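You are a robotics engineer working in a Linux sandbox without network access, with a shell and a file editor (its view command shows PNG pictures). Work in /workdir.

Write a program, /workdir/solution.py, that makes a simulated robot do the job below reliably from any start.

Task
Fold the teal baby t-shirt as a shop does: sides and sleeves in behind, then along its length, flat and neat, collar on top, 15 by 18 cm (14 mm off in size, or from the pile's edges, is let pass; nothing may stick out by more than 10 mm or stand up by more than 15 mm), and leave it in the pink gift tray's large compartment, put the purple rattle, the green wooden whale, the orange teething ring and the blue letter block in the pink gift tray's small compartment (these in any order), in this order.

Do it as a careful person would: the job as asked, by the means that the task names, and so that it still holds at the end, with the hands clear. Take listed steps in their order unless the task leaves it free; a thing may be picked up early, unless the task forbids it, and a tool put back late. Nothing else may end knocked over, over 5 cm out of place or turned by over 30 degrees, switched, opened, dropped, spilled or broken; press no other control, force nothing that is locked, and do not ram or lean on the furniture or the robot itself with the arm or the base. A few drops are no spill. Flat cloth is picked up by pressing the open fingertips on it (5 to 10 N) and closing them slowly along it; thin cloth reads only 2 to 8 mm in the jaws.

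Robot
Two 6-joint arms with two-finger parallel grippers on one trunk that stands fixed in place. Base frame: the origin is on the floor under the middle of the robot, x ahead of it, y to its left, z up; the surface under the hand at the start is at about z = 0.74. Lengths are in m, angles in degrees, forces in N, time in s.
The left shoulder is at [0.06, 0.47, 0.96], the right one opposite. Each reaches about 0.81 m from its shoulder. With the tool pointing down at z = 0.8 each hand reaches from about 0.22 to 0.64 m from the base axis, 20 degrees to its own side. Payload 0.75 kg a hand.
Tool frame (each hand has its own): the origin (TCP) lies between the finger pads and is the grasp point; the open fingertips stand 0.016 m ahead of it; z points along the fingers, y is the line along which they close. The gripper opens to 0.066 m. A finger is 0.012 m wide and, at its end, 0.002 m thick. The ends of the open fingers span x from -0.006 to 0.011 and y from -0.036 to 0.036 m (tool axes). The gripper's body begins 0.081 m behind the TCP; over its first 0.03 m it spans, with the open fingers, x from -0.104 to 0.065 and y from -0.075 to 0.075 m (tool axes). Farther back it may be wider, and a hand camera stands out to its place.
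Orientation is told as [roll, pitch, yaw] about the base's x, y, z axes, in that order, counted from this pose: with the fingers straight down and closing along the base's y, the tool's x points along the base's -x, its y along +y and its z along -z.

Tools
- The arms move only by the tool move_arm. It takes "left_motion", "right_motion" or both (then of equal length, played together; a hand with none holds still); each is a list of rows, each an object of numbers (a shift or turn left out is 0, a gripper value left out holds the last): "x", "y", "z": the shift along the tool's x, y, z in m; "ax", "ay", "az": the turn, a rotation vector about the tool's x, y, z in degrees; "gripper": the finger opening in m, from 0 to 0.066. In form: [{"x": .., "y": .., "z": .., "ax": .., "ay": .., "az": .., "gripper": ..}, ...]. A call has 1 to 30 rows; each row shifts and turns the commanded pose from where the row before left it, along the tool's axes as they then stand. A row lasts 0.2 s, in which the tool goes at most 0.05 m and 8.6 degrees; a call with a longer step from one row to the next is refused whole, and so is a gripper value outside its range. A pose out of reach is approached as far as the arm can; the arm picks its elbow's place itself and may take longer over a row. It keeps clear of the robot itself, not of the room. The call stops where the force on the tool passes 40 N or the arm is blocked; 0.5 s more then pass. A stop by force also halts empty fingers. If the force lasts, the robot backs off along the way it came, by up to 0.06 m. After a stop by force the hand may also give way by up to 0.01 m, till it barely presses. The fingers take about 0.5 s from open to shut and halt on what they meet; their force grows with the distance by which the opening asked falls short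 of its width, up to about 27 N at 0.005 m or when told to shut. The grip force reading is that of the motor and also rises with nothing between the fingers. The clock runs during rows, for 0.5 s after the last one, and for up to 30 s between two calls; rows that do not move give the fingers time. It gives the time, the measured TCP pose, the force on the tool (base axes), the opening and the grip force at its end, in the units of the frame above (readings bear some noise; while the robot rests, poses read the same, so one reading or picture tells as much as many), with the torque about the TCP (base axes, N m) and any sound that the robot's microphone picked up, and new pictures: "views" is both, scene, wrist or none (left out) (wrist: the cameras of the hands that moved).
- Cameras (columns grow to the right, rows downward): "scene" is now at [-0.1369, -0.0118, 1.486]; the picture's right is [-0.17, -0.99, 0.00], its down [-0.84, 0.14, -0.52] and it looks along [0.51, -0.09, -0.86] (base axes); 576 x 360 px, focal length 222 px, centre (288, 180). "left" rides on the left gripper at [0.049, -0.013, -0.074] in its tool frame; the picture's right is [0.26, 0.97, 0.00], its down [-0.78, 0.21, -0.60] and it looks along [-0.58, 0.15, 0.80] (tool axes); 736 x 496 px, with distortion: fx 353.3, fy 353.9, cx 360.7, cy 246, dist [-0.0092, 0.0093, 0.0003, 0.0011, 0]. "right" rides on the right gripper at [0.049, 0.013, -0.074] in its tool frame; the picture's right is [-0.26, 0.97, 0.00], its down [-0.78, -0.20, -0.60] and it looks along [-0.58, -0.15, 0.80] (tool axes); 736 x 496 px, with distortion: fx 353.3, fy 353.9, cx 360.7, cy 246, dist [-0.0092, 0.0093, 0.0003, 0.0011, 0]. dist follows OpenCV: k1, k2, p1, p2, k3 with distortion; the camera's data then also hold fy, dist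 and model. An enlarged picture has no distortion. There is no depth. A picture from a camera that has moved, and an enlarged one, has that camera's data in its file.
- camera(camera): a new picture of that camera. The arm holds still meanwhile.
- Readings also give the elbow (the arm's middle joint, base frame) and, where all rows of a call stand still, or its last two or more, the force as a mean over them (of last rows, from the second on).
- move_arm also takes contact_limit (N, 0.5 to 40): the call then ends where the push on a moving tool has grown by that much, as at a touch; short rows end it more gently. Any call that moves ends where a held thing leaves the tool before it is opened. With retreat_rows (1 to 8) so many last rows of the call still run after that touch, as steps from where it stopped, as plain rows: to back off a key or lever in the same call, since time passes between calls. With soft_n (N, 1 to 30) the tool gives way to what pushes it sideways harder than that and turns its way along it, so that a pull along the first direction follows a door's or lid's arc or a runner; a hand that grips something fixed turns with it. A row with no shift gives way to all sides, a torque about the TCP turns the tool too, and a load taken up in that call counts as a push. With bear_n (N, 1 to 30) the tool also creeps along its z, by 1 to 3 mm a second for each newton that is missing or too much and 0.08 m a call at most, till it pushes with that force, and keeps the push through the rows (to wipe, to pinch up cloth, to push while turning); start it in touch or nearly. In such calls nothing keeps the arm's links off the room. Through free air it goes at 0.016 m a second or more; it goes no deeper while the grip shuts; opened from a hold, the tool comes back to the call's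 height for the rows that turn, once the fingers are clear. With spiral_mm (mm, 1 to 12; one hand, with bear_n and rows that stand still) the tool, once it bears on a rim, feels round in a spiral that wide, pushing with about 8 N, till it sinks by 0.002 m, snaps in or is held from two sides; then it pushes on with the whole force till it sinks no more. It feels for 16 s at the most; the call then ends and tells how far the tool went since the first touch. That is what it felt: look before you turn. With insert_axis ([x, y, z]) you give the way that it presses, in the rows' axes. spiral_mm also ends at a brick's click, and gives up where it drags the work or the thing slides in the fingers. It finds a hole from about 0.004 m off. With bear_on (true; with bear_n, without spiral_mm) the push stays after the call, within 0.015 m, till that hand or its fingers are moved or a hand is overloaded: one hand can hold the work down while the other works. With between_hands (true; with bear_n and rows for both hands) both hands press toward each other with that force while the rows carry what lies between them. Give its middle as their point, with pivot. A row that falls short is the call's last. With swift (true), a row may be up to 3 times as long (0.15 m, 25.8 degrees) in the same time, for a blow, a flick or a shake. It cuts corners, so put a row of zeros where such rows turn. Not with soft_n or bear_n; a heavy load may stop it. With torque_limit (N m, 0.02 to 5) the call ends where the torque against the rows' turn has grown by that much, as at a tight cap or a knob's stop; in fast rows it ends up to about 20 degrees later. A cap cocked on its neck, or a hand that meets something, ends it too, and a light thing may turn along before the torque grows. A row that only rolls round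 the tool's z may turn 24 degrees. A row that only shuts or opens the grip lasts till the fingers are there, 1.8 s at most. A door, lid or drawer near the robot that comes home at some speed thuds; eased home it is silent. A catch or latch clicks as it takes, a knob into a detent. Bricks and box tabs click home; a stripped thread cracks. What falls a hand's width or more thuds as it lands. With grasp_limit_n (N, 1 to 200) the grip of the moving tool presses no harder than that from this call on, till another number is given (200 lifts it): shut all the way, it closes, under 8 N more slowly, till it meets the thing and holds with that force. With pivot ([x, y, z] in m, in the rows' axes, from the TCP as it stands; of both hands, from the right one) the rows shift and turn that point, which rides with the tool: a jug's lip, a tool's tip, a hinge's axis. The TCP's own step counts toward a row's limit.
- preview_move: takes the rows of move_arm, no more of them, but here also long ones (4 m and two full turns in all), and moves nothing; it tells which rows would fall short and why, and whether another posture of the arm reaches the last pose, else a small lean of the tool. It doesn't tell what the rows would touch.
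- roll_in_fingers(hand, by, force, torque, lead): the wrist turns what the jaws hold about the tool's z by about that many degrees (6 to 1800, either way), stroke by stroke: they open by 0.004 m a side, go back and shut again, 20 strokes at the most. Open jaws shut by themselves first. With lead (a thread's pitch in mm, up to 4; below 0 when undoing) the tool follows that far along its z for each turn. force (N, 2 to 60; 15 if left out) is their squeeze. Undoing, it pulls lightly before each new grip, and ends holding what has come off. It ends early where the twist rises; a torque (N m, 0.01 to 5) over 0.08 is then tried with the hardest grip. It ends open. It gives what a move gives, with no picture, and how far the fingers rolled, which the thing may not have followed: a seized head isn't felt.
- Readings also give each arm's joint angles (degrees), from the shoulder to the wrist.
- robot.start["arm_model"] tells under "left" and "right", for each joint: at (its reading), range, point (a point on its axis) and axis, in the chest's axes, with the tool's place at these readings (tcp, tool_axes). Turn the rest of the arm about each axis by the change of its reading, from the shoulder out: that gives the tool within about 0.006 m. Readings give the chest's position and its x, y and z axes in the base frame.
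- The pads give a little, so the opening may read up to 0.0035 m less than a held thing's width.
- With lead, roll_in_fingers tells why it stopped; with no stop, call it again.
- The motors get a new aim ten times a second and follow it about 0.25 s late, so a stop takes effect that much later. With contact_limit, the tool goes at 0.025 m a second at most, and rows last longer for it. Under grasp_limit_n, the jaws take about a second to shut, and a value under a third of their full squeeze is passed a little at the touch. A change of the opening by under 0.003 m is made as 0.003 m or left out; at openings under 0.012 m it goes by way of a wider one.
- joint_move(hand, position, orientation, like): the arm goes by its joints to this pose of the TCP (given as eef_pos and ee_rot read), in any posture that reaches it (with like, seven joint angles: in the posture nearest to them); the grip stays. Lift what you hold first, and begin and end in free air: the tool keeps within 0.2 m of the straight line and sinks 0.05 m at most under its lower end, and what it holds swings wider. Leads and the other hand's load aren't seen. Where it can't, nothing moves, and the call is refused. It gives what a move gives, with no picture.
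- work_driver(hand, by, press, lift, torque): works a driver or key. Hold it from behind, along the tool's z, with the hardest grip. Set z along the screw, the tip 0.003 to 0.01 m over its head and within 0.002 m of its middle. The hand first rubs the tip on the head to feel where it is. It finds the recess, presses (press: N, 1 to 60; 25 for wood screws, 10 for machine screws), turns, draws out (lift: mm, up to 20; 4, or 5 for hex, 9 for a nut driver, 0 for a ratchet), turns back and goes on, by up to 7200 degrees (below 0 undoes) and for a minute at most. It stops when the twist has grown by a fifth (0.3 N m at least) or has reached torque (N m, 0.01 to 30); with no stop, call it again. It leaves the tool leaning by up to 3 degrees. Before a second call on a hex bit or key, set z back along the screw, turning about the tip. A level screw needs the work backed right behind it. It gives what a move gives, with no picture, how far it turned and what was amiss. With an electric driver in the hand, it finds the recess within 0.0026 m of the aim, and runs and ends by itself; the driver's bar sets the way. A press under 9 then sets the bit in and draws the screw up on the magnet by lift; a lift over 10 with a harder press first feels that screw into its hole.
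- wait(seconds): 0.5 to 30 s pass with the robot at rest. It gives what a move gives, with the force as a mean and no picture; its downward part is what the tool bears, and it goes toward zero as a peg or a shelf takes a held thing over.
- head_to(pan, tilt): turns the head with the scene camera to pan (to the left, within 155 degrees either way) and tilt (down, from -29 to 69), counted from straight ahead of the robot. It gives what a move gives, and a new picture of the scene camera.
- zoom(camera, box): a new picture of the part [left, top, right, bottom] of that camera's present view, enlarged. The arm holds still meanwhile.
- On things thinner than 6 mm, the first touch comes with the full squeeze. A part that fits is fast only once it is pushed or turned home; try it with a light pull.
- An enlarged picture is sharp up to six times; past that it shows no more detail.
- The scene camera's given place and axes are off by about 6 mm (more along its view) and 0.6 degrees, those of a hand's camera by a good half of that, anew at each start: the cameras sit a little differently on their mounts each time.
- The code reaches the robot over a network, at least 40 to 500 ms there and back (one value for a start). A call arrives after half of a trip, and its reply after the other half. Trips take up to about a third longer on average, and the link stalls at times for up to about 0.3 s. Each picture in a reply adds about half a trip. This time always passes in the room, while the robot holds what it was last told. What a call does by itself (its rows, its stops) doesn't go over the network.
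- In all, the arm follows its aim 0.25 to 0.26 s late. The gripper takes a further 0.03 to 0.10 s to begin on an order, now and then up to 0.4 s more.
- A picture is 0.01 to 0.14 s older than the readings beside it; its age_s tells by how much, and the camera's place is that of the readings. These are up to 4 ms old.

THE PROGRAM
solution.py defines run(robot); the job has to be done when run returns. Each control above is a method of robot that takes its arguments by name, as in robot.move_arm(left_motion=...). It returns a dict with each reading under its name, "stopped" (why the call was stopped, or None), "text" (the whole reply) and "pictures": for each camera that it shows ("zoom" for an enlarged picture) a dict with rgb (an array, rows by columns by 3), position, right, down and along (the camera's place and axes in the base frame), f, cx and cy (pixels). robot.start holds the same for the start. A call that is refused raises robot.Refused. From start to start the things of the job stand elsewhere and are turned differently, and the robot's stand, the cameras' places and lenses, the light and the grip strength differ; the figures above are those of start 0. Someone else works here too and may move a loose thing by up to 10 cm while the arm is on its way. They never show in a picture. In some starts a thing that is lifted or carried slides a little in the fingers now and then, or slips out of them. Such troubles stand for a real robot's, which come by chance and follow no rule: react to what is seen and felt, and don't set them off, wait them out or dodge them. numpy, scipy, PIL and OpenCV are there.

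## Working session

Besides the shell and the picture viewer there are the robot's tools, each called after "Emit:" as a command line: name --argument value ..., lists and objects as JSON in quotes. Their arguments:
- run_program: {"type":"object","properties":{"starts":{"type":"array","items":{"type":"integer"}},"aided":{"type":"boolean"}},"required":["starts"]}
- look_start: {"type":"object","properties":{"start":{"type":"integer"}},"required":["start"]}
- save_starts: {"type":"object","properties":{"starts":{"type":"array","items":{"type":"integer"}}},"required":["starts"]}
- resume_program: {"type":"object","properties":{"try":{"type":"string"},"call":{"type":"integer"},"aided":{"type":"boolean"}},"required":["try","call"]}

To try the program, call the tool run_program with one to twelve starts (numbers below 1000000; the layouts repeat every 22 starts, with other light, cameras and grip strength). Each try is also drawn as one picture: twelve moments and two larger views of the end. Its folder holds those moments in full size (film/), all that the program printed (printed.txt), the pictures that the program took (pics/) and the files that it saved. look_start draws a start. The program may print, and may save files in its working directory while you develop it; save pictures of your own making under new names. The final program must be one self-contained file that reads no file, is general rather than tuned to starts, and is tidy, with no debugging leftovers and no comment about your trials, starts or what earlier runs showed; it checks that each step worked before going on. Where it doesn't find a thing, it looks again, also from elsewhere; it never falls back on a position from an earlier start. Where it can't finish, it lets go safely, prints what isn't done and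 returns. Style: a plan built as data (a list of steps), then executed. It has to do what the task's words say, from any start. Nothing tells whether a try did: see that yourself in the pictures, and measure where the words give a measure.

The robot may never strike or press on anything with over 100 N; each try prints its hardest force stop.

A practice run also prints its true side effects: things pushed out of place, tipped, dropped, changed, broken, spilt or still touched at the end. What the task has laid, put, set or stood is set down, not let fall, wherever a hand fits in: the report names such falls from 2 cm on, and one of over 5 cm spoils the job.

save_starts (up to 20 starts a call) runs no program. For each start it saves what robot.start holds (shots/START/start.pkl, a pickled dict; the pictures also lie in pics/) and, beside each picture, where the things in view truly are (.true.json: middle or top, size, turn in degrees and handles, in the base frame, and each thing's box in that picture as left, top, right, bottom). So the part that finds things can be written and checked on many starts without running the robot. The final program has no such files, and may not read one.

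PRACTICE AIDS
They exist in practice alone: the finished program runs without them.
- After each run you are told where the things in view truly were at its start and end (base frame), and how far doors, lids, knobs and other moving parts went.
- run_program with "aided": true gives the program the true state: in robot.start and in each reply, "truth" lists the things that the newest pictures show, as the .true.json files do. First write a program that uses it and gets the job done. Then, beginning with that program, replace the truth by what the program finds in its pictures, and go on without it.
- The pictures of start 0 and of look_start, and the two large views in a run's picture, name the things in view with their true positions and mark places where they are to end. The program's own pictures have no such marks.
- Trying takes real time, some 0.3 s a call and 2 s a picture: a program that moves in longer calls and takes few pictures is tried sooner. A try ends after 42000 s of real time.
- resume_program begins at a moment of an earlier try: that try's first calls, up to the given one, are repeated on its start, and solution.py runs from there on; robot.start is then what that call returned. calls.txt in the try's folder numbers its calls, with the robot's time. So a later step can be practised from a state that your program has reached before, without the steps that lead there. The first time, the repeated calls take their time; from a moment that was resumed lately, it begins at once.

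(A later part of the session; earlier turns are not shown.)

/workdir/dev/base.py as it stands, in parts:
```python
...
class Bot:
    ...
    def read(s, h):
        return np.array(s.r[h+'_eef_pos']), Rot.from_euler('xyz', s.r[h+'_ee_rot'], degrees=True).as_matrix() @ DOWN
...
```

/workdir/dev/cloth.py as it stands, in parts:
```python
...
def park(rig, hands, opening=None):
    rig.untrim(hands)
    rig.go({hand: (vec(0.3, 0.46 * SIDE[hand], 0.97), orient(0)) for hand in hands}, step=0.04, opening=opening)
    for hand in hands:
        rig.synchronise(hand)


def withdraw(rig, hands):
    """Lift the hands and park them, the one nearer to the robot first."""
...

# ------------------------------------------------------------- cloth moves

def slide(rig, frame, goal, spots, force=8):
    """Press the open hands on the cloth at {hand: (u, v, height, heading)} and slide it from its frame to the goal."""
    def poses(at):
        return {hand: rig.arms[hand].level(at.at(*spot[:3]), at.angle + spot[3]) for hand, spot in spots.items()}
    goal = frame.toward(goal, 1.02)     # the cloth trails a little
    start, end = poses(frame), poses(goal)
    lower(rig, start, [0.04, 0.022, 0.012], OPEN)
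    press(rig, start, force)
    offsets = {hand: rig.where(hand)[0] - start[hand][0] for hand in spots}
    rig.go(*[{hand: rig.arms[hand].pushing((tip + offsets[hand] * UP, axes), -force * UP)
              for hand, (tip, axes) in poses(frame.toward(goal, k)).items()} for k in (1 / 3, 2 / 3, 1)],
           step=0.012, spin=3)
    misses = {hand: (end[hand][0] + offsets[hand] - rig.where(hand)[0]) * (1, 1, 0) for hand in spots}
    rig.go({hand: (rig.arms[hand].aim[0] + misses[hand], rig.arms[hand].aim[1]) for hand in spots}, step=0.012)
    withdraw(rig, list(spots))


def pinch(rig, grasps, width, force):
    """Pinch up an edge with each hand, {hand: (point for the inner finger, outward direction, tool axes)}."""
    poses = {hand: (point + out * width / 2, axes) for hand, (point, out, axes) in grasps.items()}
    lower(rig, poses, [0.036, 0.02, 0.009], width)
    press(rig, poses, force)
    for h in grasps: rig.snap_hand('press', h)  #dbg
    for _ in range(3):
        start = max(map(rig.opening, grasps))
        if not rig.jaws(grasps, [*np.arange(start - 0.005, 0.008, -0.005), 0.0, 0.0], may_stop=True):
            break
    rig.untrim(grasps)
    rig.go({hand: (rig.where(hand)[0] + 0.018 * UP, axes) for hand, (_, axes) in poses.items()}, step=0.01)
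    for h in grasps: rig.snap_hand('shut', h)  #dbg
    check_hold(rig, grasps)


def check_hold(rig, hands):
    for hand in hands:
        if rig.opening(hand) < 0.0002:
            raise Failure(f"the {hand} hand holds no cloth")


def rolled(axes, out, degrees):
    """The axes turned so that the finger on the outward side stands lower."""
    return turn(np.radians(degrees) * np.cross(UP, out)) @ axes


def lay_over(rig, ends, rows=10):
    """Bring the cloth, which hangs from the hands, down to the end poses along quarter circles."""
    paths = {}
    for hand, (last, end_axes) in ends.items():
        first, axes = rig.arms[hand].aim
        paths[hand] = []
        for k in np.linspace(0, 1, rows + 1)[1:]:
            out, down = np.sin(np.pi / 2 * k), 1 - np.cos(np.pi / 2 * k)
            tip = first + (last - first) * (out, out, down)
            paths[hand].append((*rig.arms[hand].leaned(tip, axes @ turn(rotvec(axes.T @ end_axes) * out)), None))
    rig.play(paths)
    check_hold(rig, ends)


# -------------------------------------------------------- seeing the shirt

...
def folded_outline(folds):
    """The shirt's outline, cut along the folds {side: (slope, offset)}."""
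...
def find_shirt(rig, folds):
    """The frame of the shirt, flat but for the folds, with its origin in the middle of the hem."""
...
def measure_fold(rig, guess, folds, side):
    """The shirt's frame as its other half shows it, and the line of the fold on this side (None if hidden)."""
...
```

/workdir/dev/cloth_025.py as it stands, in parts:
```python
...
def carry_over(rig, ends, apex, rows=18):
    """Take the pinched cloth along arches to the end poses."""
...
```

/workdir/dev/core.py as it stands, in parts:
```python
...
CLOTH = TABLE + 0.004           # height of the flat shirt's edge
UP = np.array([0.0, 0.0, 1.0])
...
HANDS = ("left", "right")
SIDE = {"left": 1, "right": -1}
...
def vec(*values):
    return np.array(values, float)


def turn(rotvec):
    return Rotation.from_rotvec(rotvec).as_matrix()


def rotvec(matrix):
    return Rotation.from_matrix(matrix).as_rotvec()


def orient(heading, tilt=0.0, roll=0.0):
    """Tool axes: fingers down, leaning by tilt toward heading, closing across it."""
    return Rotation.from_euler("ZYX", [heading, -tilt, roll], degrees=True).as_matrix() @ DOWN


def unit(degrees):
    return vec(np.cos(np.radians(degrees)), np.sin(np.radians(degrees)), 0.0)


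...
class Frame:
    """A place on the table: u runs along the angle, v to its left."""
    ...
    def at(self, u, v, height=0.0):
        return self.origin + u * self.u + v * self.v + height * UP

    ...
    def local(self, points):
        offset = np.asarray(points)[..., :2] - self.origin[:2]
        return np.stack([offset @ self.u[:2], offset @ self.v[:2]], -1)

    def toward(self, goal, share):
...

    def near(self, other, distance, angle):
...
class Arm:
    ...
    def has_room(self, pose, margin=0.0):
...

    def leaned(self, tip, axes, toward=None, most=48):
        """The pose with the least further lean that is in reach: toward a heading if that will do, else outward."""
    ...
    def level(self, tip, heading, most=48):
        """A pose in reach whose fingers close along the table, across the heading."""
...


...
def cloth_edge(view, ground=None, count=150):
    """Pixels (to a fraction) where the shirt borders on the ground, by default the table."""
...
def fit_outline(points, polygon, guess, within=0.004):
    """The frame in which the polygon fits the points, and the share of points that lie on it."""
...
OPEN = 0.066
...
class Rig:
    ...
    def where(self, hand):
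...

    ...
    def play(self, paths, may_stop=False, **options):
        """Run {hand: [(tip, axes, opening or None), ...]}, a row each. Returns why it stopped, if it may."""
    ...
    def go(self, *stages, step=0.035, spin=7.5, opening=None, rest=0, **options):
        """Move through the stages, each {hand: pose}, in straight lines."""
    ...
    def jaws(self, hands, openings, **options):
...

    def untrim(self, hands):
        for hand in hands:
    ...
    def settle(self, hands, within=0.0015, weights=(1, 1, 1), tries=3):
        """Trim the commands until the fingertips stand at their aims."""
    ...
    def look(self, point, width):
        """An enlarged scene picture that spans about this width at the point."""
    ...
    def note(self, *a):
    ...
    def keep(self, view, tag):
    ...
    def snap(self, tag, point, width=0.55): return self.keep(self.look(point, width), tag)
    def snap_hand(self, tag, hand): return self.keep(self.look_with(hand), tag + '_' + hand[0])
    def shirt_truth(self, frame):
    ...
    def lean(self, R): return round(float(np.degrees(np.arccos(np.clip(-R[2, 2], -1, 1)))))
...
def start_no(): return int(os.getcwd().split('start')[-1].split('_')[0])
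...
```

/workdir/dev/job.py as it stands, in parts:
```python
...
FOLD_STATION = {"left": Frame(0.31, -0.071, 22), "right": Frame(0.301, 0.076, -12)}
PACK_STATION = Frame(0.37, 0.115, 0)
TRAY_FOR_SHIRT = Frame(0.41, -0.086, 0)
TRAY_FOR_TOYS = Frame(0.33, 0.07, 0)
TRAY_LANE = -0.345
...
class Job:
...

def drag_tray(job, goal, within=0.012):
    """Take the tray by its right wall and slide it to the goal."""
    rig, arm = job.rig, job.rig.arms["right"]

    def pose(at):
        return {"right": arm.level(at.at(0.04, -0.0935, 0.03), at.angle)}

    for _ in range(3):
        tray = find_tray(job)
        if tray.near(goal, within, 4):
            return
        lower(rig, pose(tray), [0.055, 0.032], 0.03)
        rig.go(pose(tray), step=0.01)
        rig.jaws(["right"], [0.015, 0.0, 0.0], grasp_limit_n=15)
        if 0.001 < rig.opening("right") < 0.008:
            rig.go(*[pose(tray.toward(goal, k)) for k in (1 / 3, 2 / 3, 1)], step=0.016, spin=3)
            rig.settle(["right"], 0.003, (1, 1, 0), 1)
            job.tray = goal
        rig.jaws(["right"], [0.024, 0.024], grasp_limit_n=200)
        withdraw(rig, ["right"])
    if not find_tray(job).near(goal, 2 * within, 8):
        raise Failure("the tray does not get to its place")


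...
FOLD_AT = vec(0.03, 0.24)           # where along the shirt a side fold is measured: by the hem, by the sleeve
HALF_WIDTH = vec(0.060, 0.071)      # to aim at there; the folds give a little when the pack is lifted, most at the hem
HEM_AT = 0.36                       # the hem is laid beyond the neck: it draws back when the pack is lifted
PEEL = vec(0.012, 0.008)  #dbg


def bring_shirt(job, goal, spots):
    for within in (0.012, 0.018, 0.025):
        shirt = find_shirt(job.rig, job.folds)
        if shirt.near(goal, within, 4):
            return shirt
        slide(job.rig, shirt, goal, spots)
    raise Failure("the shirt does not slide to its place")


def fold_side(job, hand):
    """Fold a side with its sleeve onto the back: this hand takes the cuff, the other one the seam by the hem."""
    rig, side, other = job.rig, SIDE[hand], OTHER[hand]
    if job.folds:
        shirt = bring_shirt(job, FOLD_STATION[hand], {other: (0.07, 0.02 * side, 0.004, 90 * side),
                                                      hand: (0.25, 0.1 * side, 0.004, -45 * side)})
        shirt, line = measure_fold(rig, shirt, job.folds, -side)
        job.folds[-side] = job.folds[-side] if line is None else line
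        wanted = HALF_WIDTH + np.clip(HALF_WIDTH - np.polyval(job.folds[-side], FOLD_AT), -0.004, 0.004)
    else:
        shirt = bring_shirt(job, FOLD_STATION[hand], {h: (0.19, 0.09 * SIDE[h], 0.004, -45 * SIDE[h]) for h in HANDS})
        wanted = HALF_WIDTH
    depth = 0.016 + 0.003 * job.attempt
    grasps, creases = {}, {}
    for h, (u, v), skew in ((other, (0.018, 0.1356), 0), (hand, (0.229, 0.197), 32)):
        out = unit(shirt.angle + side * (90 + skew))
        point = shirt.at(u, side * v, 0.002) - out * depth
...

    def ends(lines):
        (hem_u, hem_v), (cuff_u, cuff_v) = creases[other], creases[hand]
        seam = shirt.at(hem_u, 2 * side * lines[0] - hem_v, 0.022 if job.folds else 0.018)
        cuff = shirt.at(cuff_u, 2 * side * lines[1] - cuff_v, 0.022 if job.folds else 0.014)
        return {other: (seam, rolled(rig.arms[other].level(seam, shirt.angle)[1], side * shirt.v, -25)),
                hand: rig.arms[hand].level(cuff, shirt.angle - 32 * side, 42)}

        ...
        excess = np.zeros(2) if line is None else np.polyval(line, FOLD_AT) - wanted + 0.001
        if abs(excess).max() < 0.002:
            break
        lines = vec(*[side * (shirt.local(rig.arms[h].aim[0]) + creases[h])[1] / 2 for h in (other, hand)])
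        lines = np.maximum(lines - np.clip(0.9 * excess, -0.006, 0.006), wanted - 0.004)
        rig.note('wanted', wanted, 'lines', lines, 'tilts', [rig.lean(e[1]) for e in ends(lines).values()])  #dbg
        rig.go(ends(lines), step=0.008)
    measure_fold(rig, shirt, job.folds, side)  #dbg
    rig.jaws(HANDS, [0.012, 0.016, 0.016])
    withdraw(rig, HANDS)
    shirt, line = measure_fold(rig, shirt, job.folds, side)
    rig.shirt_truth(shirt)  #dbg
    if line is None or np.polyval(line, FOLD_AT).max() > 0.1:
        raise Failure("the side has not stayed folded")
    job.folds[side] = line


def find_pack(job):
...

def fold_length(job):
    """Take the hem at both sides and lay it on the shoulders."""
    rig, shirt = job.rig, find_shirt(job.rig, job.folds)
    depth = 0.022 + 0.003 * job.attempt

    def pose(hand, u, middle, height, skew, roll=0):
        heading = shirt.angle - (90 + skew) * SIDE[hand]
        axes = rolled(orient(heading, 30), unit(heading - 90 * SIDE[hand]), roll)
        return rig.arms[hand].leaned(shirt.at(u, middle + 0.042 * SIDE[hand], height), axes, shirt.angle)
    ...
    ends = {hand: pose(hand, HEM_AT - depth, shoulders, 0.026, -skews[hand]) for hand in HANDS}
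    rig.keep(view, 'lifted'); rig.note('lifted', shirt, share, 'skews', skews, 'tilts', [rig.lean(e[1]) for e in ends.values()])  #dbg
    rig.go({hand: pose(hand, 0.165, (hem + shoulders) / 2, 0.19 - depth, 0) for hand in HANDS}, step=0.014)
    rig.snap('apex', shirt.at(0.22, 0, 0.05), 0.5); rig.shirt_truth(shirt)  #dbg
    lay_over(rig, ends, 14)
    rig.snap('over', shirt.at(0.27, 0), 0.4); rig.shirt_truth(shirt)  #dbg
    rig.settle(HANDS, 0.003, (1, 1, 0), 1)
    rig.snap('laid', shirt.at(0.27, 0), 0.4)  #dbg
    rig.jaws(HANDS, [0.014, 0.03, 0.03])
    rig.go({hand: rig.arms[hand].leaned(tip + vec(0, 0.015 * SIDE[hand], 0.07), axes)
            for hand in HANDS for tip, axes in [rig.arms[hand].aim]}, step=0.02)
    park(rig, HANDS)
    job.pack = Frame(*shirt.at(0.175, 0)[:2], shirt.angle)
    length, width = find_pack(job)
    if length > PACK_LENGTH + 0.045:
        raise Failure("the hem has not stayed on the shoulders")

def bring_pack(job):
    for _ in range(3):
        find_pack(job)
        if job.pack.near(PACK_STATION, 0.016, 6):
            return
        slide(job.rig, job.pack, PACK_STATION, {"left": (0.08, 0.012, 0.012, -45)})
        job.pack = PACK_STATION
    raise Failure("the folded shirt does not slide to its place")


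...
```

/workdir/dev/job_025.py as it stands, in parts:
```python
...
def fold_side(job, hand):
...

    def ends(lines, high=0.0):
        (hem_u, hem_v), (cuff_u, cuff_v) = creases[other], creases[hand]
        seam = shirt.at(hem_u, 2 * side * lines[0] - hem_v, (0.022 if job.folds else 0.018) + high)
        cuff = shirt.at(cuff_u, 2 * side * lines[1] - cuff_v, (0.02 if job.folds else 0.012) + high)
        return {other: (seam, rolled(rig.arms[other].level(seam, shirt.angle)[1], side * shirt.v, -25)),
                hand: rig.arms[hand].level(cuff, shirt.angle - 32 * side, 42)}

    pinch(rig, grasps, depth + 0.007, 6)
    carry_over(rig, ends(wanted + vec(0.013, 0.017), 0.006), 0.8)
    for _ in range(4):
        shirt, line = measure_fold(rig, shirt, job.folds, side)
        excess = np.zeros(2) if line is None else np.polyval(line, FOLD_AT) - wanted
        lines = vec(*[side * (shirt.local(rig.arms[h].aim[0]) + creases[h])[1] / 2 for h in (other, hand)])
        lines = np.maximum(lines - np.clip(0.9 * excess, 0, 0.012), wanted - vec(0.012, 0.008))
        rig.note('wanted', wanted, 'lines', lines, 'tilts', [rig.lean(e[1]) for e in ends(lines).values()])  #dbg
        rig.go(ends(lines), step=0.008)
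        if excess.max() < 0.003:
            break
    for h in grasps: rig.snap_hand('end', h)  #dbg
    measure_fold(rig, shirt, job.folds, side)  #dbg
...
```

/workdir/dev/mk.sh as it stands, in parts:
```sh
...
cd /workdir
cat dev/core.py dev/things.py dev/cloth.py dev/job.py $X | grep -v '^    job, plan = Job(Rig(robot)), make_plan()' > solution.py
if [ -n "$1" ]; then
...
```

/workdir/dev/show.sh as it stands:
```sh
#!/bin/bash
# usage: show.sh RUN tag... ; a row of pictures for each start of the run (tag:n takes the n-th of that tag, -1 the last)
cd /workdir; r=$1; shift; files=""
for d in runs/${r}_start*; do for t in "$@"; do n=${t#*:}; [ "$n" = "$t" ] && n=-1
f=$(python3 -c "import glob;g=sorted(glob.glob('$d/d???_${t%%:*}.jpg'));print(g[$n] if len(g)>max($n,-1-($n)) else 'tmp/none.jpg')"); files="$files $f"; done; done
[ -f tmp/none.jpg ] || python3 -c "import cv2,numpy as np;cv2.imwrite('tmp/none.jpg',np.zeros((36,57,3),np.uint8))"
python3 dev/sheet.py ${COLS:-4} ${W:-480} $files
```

View /workdir/tmp/a.png

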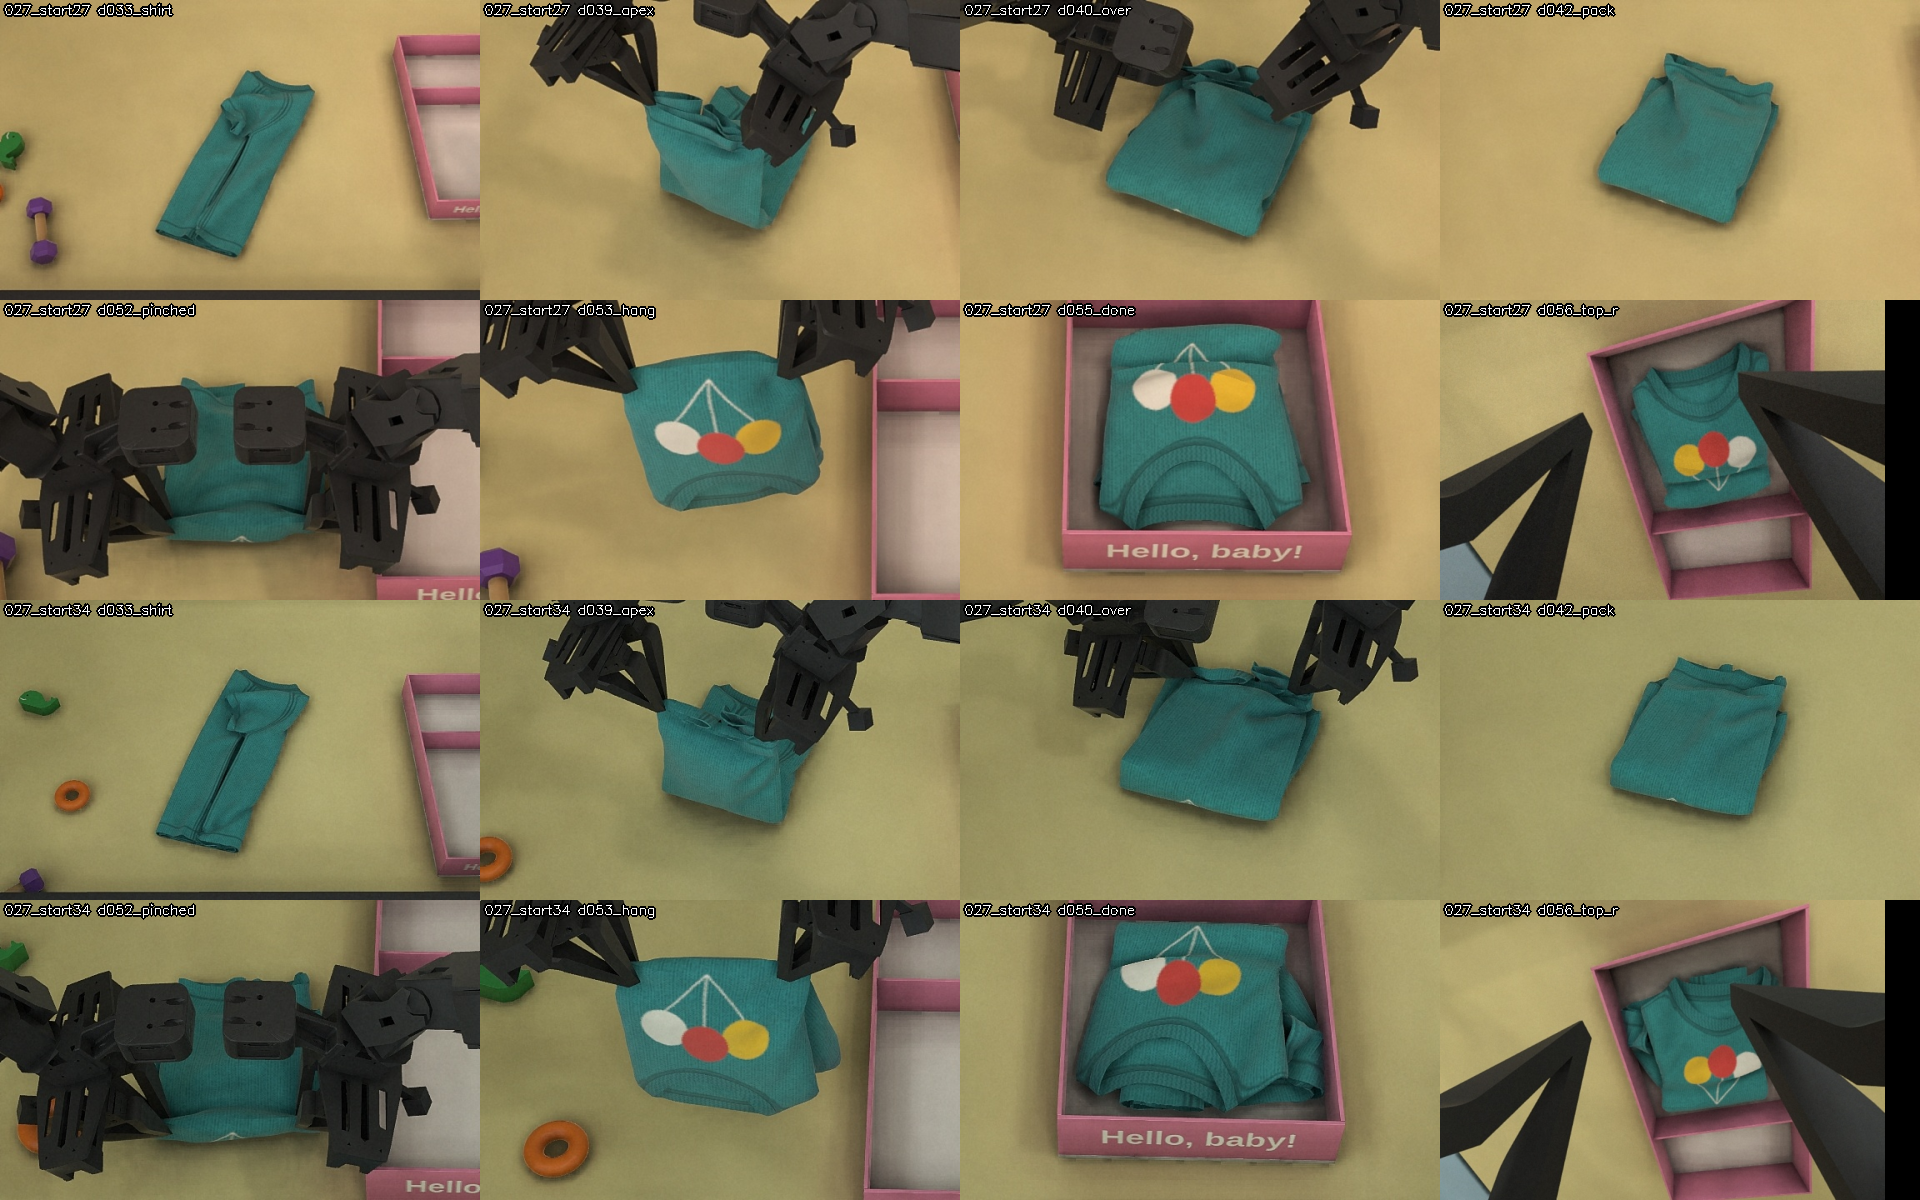

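```bash
cd /workdir && python3 - <<'EOF'
p='dev/cloth.py'; s=open(p).read(); old=open('dev/cloth_025.py').read()
a=s.index('def lay_over('); b=s.index('# -------------------------------------------------------- seeing')
s=s[:a]+'''def carry_over(rig, ends, apexes, rows=18):
    """Take the pinched cloth along arches to the end poses. An apex of 1 makes a half circle."""
    paths = {}
    for hand, (last, end_axes) in ends.items():
        first, axes = rig.arms[hand].aim
        rise, paths[hand] = apexes[hand] * np.linalg.norm(last - first) / 2, []
        for k in np.linspace(0, 1, rows + 1)[1:]:
            share = (1 - np.cos(np.pi * k)) / 2
            tip = first + (last - first) * share + UP * rise * np.sin(np.pi * k)
            paths[hand].append((*rig.arms[hand].leaned(tip, axes @ turn(rotvec(axes.T @ end_axes) * share)), None))
    rig.play(paths)
    check_hold(rig, ends)


'''+s[b:]
s=s.replace('''# ------------------------------------------------------------- cloth moves
''','''def ease_off(rig, poses):
    """End a press: lift the hands a little from where they have come to stand."""
    rig.untrim(poses)
    rig.go({hand: (rig.where(hand)[0] + 0.018 * UP, axes) for hand, (_, axes) in poses.items()}, step=0.01)


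# ------------------------------------------------------------- cloth moves
''')
s=s.replace('''    rig.untrim(grasps)
    rig.go({hand: (rig.where(hand)[0] + 0.018 * UP, axes) for hand, (_, axes) in poses.items()}, step=0.01)
''','''    ease_off(rig, poses)
''')
s=s.replace('''    withdraw(rig, list(spots))''','''    ease_off(rig, end)
    withdraw(rig, list(spots))''')
s=s.replace("    goal = frame.toward(goal, 1.02)     # the cloth trails a little\n","")
open(p,'w').write(s)

p='dev/job.py'; s=open(p).read()
s=s.replace("HALF_WIDTH = vec(0.060, 0.071) ","HALF_WIDTH = vec(0.066, 0.073) ")
s=s.replace("HEM_AT = 0.36                       # the hem is laid beyond the neck: it draws back when the pack is lifted\nPEEL = vec(0.012, 0.008)  #dbg\n","")
s=s.replace("FOLD_AT), -0.004, 0.004)","FOLD_AT), -0.003, 0.003)")
a=s.index('    def ends(lines):'); b=s.index('    rig.jaws(HANDS, [0.012, 0.016, 0.016])')
s=s[:a]+'''    def ends(lines, high=0.0):
        (hem_u, hem_v), (cuff_u, cuff_v) = creases[other], creases[hand]
        seam = shirt.at(hem_u, 2 * side * lines[0] - hem_v, (0.022 if job.folds else 0.018) + high)
        cuff = shirt.at(cuff_u, 2 * side * lines[1] - cuff_v, (0.02 if job.folds else 0.012) + high)
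        return {other: (seam, rolled(rig.arms[other].level(seam, shirt.angle)[1], side * shirt.v, -25)),
                hand: rig.arms[hand].level(cuff, shirt.angle - 32 * side, 42)}

    pinch(rig, grasps, depth + 0.007, 6)
    carry_over(rig, ends(wanted + vec(0.012, 0.016), 0.006), {other: 0.95, hand: 0.8})
    for _ in range(3):
        shirt, line = measure_fold(rig, shirt, job.folds, side)
        excess = np.zeros(2) if line is None else np.polyval(line, FOLD_AT) - wanted
        lines = vec(*[side * (shirt.local(rig.arms[h].aim[0]) + creases[h])[1] / 2 for h in (other, hand)])
        lines = np.maximum(lines - np.clip(0.9 * excess, 0, 0.008), wanted - vec(0.002, 0))
        rig.note('wanted', wanted, 'lines', lines, 'tilts', [rig.lean(e[1]) for e in ends(lines).values()])  #dbg
        rig.go(ends(lines), step=0.008)
        if excess.max() < 0.004:
            break
'''+s[b:]
a=s.index('def fold_length('); b=s.index('    rig.jaws(HANDS, [0.014, 0.03, 0.03])')
s=s[:a]+'''def facing(rig, frame, u, v, height, skew=0.0, roll=0.0):
    """Poses of both hands side by side at u, closing along u. With a skew they close toward the near corners."""
    poses = {}
    for hand in HANDS:
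        heading = frame.angle - (90 + skew) * SIDE[hand]
        axes = rolled(orient(heading, 30), unit(heading - 90 * SIDE[hand]), roll)
        poses[hand] = rig.arms[hand].leaned(frame.at(u, v + 0.045 * SIDE[hand], height), axes, frame.angle)
    return poses


def pinch_near_end(job, frame, v, depth, height):
    """Pinch up the near end of the cloth with both hands. Returns the skew that keeps them off the robot."""
    rig, depth = job.rig, depth + 0.003 * job.attempt
    skew = next((skew for skew in (0, 8, 16) if all(rig.arms[hand].has_room(pose, 0.003 * job.attempt) for hand, pose
                                                    in facing(rig, frame, 0.005, v, height, skew, 8).items())), 24)
    pinch(rig, {hand: (tip, -unit(frame.angle - skew * SIDE[hand]), axes)
                for hand, (tip, axes) in facing(rig, frame, depth, v, height, skew, 8).items()}, depth + 0.008, 7)
    rig.note('skew', skew)  #dbg
    return skew


def fold_length(job):
    """Take the hem at both sides and lay it on the shoulders."""
    rig, shirt = job.rig, find_shirt(job.rig, job.folds)
    hem, shoulders = np.polyval(job.folds[1] - job.folds[-1], [0.01, 0.33]) / 2
    skew = pinch_near_end(job, shirt, hem, 0.022, 0.005)
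    rig.go(facing(rig, shirt, 0.025, hem, 0.09, skew), step=0.012)
    view = rig.look(shirt.at(0.17, 0), 0.6)
    points = view.points(cloth_edge(view, count=400), CLOTH)
    shirt, share = fit_outline(points[shirt.local(points)[:, 0] > 0.13], folded_outline(job.folds), shirt, 0.006)
    rig.keep(view, 'lifted'); rig.note('lifted', shirt, share)  #dbg
    rig.go(*[facing(rig, shirt, u, shoulders, height, skew * share) for u, height, share in HEM_WAY], step=0.014)
    check_hold(rig, HANDS)
    rig.settle(HANDS, 0.003, (1, 1, 0), 1)
    rig.snap('laid', shirt.at(0.27, 0), 0.4); rig.shirt_truth(shirt)  #dbg
'''+s[b:]
s=s.replace('''

def bring_shirt(''','''
# The way of the hem to the shoulders: u, height, share of the skew. Its top sets where the fold falls.
HEM_WAY = [(0.15, 0.15, 0), (0.21, 0.14, 0), (0.27, 0.105, -0.4), (0.31, 0.06, -0.8), (0.33, 0.026, -1)]


def bring_shirt(''')
s=s.replace("PACK_STATION = Frame(0.37, 0.115, 0)\nTRAY_FOR_SHIRT = Frame(0.41, -0.086, 0)\n","PACK_STATION = Frame(0.25, 0.0, 0)\n")
s=s.replace('''def drag_tray(job, goal, within=0.012):
    """Take the tray by its right wall and slide it to the goal."""''','''def drag_tray(job, goal, within=0.012, beyond=0.0):
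    """Take the tray by its right wall and slide it to the goal; with beyond, round by that far beyond it."""''')
s=s.replace('''            rig.go(*[pose(tray.toward(goal, k)) for k in (1 / 3, 2 / 3, 1)], step=0.016, spin=3)
''','''            way = [Frame(*goal.at(beyond, v)[:2], goal.angle) for v in (goal.local(tray.origin)[1], 0)] if beyond else []
            rig.go(*[pose(a.toward(b, k)) for a, b in zip([tray, *way], [*way, goal]) for k in (1 / 3, 2 / 3, 1)],
                   step=0.016, spin=3)
''')
s=s.replace("if job.pack.near(PACK_STATION, 0.016, 6):","if job.pack.near(PACK_STATION, 0.012, 6):")
open(p,'w').write(s)
EOF
cat > dev/x1.py <<'EOF'

def tr(rig, tag, frame, at=None, width=0.4):
    rig.snap(tag, frame.at(0.09, 0) if at is None else at, width); rig.note(tag); rig.shirt_truth(frame)

def top_views(rig, tray, tag):
    for u, tilt in ((-0.1, -5),):
        rig.go({'right': rig.arms['right'].leaned(tray.at(u, -0.03, 0.17), orient(tray.angle, tilt))}, step=0.04, rest=1, opening=OPEN); rig.snap_hand(tag, 'right')
    park(rig, ['right'])
    with open('frames.pkl', 'ab') as f: pickle.dump((tag, *tray.origin[:2], tray.angle), f)

def lay_in(job):
    rig = job.rig
    P = VARIANTS[start_no() % 2]; rig.note(P)
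    length, _ = find_pack(job)
    drag_tray(job, Frame(*job.pack.at(length + 0.113, 0)[:2], job.pack.angle), 0.008, 0.025)
    find_pack(job)
    pack, tray = job.pack, job.tray
    skew = pinch_near_end(job, pack, 0, P['depth'], 0.008)
    tr(rig, 'pinched', pack)
    H = P['H']
    rig.go(facing(rig, pack, 0.02, 0, 0.045, skew), facing(rig, pack, 0.07, 0, H + 0.012, skew / 2), facing(rig, tray, -0.13, 0, H + 0.006), step=0.012)
    tr(rig, 'roll', pack)
    rig.go(facing(rig, tray, -0.06, 0, H, -skew / 2), step=0.012)
    tr(rig, 'wall', pack)
    rig.go(facing(rig, tray, 0.0, 0, 0.065, -skew), step=0.012)
    tr(rig, 'rim', tray, tray.at(-0.08, 0))
    end = 0.068
    rig.go(facing(rig, tray, 0.04, 0, 0.035, -skew), facing(rig, tray, end, 0, 0.018, -skew), step=0.012)
    rig.settle(HANDS, 0.003, (1, 1, 0), 1)
    tr(rig, 'in', tray, tray.at(0, 0))
    rig.play({h: [(*facing(rig, tray, end + o / 2 * P['follow'], 0, 0.018 + o * 0.2, -skew)[h], o) for o in (0.014, 0.024, 0.032, 0.032)] for h in HANDS})
    rig.go(facing(rig, tray, end + 0.016 * P['follow'], 0, 0.06, -skew), facing(rig, tray, 0.05, 0, 0.13, -skew), step=0.012)
    park(rig, HANDS)
    tr(rig, 'done', tray, tray.at(0, 0), 0.35)
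    top_views(rig, tray, 'top')

VARIANTS = {0: dict(depth=0.024, H=0.11, follow=0.3),
            1: dict(depth=0.024, H=0.085, follow=0.3)}
ATTEMPTS = 2
EOF
X=dev/x1.py N=7 dev/mk.sh
```

```text
(no output)
```

Emit:
run_program --starts '[34,27]' --aided true

```text
start 34: the program ran to its end; ended at 290 s after 189 calls; force stops 0; side effects: none; picture: runs/028_start34/film.png
truly, at the start (base frame, m): pink gift tray's large compartment top [0.311, -0.317, 0.744], turned -88.0 degrees; teal baby t-shirt middle [0.383, 0.025, 0.742], its own corners (two of the hem, then the upper outer ends) [[0.19, -0.095, 0.742], [0.212, 0.173, 0.744], [0.487, 0.226, 0.743], [0.453, -0.191, 0.743]], the middle of its top edge [0.543, 0.012, 0.742], 100% lying open; purple rattle middle [0.208, 0.323, 0.756], turned 126.0 degrees; pink gift tray's small compartment top [0.477, -0.312, 0.744], turned -88.0 degrees; green wooden whale middle [0.553, 0.354, 0.75], turned 71.0 degrees; orange teething ring middle [0.371, 0.267, 0.748], turned 24.0 degrees; blue letter block middle [0.387, 0.432, 0.758], turned -52.0 degrees; pink gift tray middle [0.369, -0.315, 0.765], turned -88.0 degrees; green puzzle box middle [0.34, -0.755, 0.758], turned -93.0 degrees; orange jacks box middle [0.44, -0.765, 0.755], turned -83.0 degrees; blue marble box middle [0.24, -0.755, 0.758], turned -85.0 degrees
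truly, at the end (base frame, m): pink gift tray's large compartment top [0.536, 0.015, 0.744], turned -90.0 degrees; teal baby t-shirt middle [0.538, 0.009, 0.757], its own corners (two of the hem, then the upper outer ends) [[0.473, -0.035, 0.748], [0.473, 0.036, 0.751], [0.504, -0.039, 0.762], [0.503, 0.056, 0.754]], the middle of its top edge [0.445, 0.023, 0.746], 28% lying open; purple rattle middle [0.208, 0.323, 0.756], turned 126.0 degrees; pink gift tray's small compartment top [0.702, 0.014, 0.744], turned -90.0 degrees; green wooden whale middle [0.553, 0.354, 0.75], turned 71.0 degrees; orange teething ring middle [0.371, 0.267, 0.748], turned 24.0 degrees; blue letter block middle [0.387, 0.432, 0.758], turned -52.0 degrees; green puzzle box middle [0.34, -0.755, 0.758], turned -93.0 degrees; blue marble box middle [0.24, -0.755, 0.758], turned -85.0 degrees; orange jacks box middle [0.44, -0.765, 0.755], turned -83.0 degrees
Done.

start 27: the program ran to its end; ended at 307 s after 192 calls; force stops 0; side effects: none; picture: runs/028_start27/film.png
truly, at the start (base frame, m): pink gift tray's large compartment top [0.441, -0.309, 0.744], turned -86.0 degrees; teal baby t-shirt middle [0.445, 0.076, 0.742], its own corners (two of the hem, then the upper outer ends) [[0.251, -0.041, 0.742], [0.276, 0.227, 0.745], [0.551, 0.277, 0.743], [0.513, -0.14, 0.743]], the middle of its top edge [0.605, 0.062, 0.742], 100% lying open; purple rattle middle [0.303, 0.299, 0.756], turned 17.0 degrees; pink gift tray's small compartment top [0.607, -0.297, 0.744], turned -86.0 degrees; green wooden whale middle [0.445, 0.378, 0.75], turned -2.0 degrees; orange teething ring middle [0.365, 0.396, 0.748], turned -88.0 degrees; blue letter block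 middle [0.32, 0.459, 0.758], turned 94.0 degrees; pink gift tray middle [0.499, -0.304, 0.765], turned -86.0 degrees
truly, at the end (base frame, m): pink gift tray's large compartment top [0.526, 0.007, 0.744], turned -89.0 degrees; teal baby t-shirt middle [0.533, 0.011, 0.756], its own corners (two of the hem, then the upper outer ends) [[0.463, -0.015, 0.752], [0.467, 0.052, 0.749], [0.502, -0.037, 0.758], [0.511, 0.064, 0.753]], the middle of its top edge [0.438, 0.016, 0.746], 27% lying open; purple rattle middle [0.303, 0.299, 0.756], turned 17.0 degrees; pink gift tray's small compartment top [0.693, 0.01, 0.744], turned -89.0 degrees; green wooden whale middle [0.445, 0.378, 0.75], turned -2.0 degrees; orange teething ring middle [0.365, 0.396, 0.748], turned -88.0 degrees; blue letter block middle [0.32, 0.459, 0.758], turned 94.0 degrees; blue marble box middle [0.29, -0.705, 0.758], turned -85.0 degrees; green puzzle box middle [0.39, -0.705, 0.758], turned -93.0 degrees; orange jacks box middle [0.49, -0.715, 0.755], turned -83.0 degrees; red domino box middle [0.295, -0.825, 0.757], turned -87.0 degrees; yellow crayon box middle [0.395, -0.825, 0.751], turned -94.0 degrees
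Done.
```

```bash
cd /workdir; cat > dev/lg.sh <<'EOF'
#!/bin/bash
# usage: lg.sh RUN FROM
for d in /workdir/runs/$1_start*; do echo == $(basename $d); sed -n "/STEP $2/,\$p" $d/log.txt | grep '^#' | grep -v '# tray' | sed 's/array//g; s/Frame//; s/^# //; s/truth //; s/  */ /g; s/\[ /[/g' | cut -c1-${3:-150}; done
EOF
chmod +x dev/lg.sh; dev/lg.sh 028 'fold the left'; dev/show.sh 028 shirt pack:0 roll wall rim in done top_r:0
```

```text
== 028_start27
STEP fold the left side and sleeve in 0
CALL 48
shirt (0.2674, 0.0926, -5.6) 1.0
shirt (0.3074, -0.0708, 21.6) 1.0
fold 1 (0.2999, -0.0651, 23.4) 1.0 570 (([0.067 , 0.0704]), ([0.02, 0.27]))
wanted [0.066 0.073] lines [0.07276061 0.08128065] tilts [25, 26]
fold 1 (0.2988, -0.0659, 23.6) 1.0 461 (([0.0689, 0.0704]), ([0.02, 0.31]))
top 0.762 corners [1 -135] [268 -207] [336 74] [0 72] own [1 -135 2] [5 19 17] [266 -46 15] [268 -207 2] neck [340 3]
STEP fold the right side and sleeve in 0
CALL 80
shirt (0.2993, -0.0655, 23.6) 1.0
shirt (0.2991, 0.0810, -13.0) 1.0
fold 1 (0.2999, 0.0823, -13.4) 0.94 473 (([0.0666, 0.0713]), ([0.02, 0.31]))
fold -1 (0.2937, 0.0752, -12.8) 1.0 371 (([0.0745, 0.0808]), ([0.02, 0.24]))
wanted [0.06537946 0.07469794] lines [0.06533583 0.08246823] tilts [25, 38]
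fold -1 (0.2926, 0.0802, -14.9) 1.0 350 (([0.0686, 0.0709]), ([0.02, 0.22]))
wanted [0.06537946 0.07469794] lines [0.06431417 0.08023891] tilts [25, 40]
fold -1 (0.2920, 0.0848, -15.5) 1.0 747 (([0.0703, 0.074 ]), ([0.02, 0.31]))
top 0.765 corners [334 -75] [332 67] [-4 64] [0 -69] own [12 -12 10] [2 12 17] [264 -53 12] [265 49 24] neck [336 -4]
STEP fold the shirt along its length 0
CALL 115
shirt (0.2922, 0.0847, -15.6) 1.0
skew 16
lifted (0.2750, 0.0955, -17.2) 1.0
top 0.779 corners [343 -75] [343 71] [194 76] [189 -66] own [345 -14 17] [350 38 21] [276 -50 8] [288 52 10] neck [349 -5]
pack (0.4590, 0.0439, -20.8) len 0.178 wid 0.156
top 0.776 corners [154 -71] [138 75] [-11 65] [-1 -78] own [149 -11 4] [155 41 8] [84 -53 9] [85 50 12] neck [154 0]
STEP bring the folded shirt near 0
CALL 135
pack (0.4592, 0.0435, -20.6) len 0.178 wid 0.155
top 0.776 corners [154 -71] [138 75] [-11 65] [-2 -78] own [149 -11 4] [154 40 8] [84 -53 9] [84 50 12] neck [154 -1]
pack (0.2465, -0.0007, 1.6) len 0.173 wid 0.152
top 0.772 corners [-1 -71] [155 -71] [146 77] [-4 72] own [152 -10 4] [159 38 8] [86 -50 9] [90 54 10] neck [158 0]
STEP lay the shirt in the large compartment 0
CALL 147
{'depth': 0.024, 'H': 0.085, 'follow': 0.3}
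pack (0.2465, -0.0009, 1.6) len 0.173 wid 0.152
top 0.772 corners [-2 -71] [155 -71] [146 77] [-5 72] own [152 -9 4] [159 38 8] [86 -50 9] [90 54 10] neck [158 0]
pack (0.2464, -0.0008, 1.6) len 0.172 wid 0.152
top 0.772 corners [-1 -71] [150 -74] [146 77] [-4 72] own [152 -10 4] [158 38 7] [86 -50 9] [90 54 10] neck [157 0]
skew 24
pinched
top 0.772 corners [7 -69] [145 -71] [138 76] [0 60] own [142 -10 4] [147 38 8] [76 -49 9] [81 55 10] neck [149 0]
roll
top 0.843 corners [88 -70] [155 -68] [164 67] [101 73] own [151 -10 4] [158 33 6] [91 -46 21] [109 55 16] neck [153 -3]
wall
top 0.839 corners [219 -66] [219 65] [135 78] [122 -72] own [149 -10 5] [158 33 6] [135 -47 51] [146 55 45] neck [153 -1]
rim
top 0.816 corners [-10 -65] [-3 74] [-116 88] [-134 -49] own [-112 -15 19] [-112 48 18] [-81 -40 21] [-70 61 13] neck [-137 15]
in
top 0.782 corners [57 -64] [61 69] [-73 90] [-92 -55] own [-66 -17 12] [-61 49 10] [-26 -39 19] [-16 59 13] neck [-91 14]
done
top 0.786 corners [65 -56] [65 60] [-77 92] [-97 -54] own [-70 -17 12] [-65 50 9] [-32 -39 18] [-21 61 13] neck [-95 15]
== 028_start34
STEP fold the left side and sleeve in 0
CALL 48
shirt (0.1975, 0.0377, -4.0) 1.0
shirt (0.3044, -0.0710, 21.8) 0.99
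fold 1 (0.2942, -0.0570, 22.2) 1.0 561 (([0.064, 0.071]), ([0.02, 0.28]))
wanted [0.066 0.073] lines [0.06949414 0.07965873] tilts [25, 24]
fold 1 (0.2911, -0.0607, 23.6) 1.0 457 (([0.0658, 0.0701]), ([0.02, 0.31]))
top 0.764 corners [3 -136] [270 -212] [342 66] [7 64] own [3 -136 2] [14 11 24] [274 -56 15] [270 -212 2] neck [346 -4]
STEP fold the right side and sleeve in 0
CALL 80
shirt (0.2914, -0.0605, 23.6) 1.0
shirt (0.3019, 0.0803, -13.5) 0.99
fold 1 (0.3031, 0.0821, -13.8) 0.94 470 (([0.0627, 0.0686]), ([0.02, 0.31]))
fold -1 (0.2972, 0.0746, -13.4) 1.0 369 (([0.076 , 0.0835]), ([0.02, 0.23]))
wanted [0.069 0.076] lines [0.0704042 0.08165273] tilts [25, 39]
fold -1 (0.2949, 0.0770, -13.9) 0.97 361 (([0.0705, 0.0731]), ([0.02, 0.21]))
wanted [0.069 0.076] lines [0.06988458 0.08147127] tilts [25, 39]
fold -1 (0.2943, 0.0822, -15.4) 0.95 749 (([0.0728, 0.0784]), ([0.02, 0.31]))
top 0.765 corners [334 -86] [337 63] [1 57] [8 -73] own [13 -19 15] [10 4 22] [270 -60 11] [279 38 22] neck [342 -7]
STEP fold the shirt along its length 0
CALL 115
shirt (0.2940, 0.0821, -15.3) 0.99
skew 0
lifted (0.2749, 0.0929, -16.3) 0.996309963099631
top 0.781 corners [347 -85] [353 64] [203 68] [198 -75] own [348 -26 28] [347 5 36] [286 -58 7] [300 39 9] neck [356 -7]
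pack (0.4594, 0.0335, -16.7) len 0.179 wid 0.157
top 0.776 corners [153 -75] [161 60] [-1 67] [2 -75] own [160 -11 6] [165 18 2] [89 -52 8] [96 46 11] neck [156 4]
STEP bring the folded shirt near 0
CALL 135
pack (0.4596, 0.0336, -16.8) len 0.178 wid 0.157
top 0.776 corners [153 -74] [161 60] [-1 67] [2 -75] own [159 -11 6] [165 18 2] [89 -52 8] [96 46 11] neck [156 5]
pack (0.2469, 0.0004, 3.1) len 0.173 wid 0.157
top 0.772 corners [0 -72] [151 -77] [166 59] [2 71] own [159 -12 6] [167 15 1] [88 -51 8] [99 46 10] neck [157 3]
STEP lay the shirt in the large compartment 0
CALL 147
{'depth': 0.024, 'H': 0.11, 'follow': 0.3}
pack (0.2470, 0.0002, 2.9) len 0.173 wid 0.157
top 0.772 corners [0 -71] [151 -76] [165 59] [2 71] own [159 -11 6] [167 15 1] [88 -51 8] [98 47 10] neck [156 4]
pack (0.2469, 0.0003, 3.0) len 0.174 wid 0.157
top 0.772 corners [0 -71] [151 -76] [165 59] [2 71] own [159 -12 6] [167 15 1] [89 -51 8] [99 47 10] neck [157 4]
skew 24
pinched
top 0.771 corners [8 -68] [144 -75] [141 75] [9 66] own [145 -14 6] [152 17 2] [82 -51 7] [89 48 10] neck [149 5]
roll
top 0.864 corners [103 -72] [170 -66] [170 67] [116 76] own [152 -15 4] [165 10 1] [108 -46 30] [126 48 21] neck [155 2]
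wall
top 0.859 corners [229 -69] [235 65] [146 77] [138 -77] own [156 -26 7] [160 14 2] [150 -49 53] [161 46 39] neck [157 4]
rim
top 0.815 corners [-4 -71] [-1 61] [-118 78] [-139 -60] own [-109 -45 26] [-109 21 18] [-85 -52 31] [-80 44 14] neck [-131 13]
in
top 0.779 corners [68 -70] [63 61] [-80 77] [-84 -78] own [-62 -51 8] [-61 20 12] [-29 -55 21] [-30 41 14] neck [-91 7]
done
top 0.781 corners [68 -66] [65 56] [-85 79] [-88 -77] own [-66 -49 8] [-66 22 11] [-35 -53 22] [-36 42 14] neck [-94 9]
16
```

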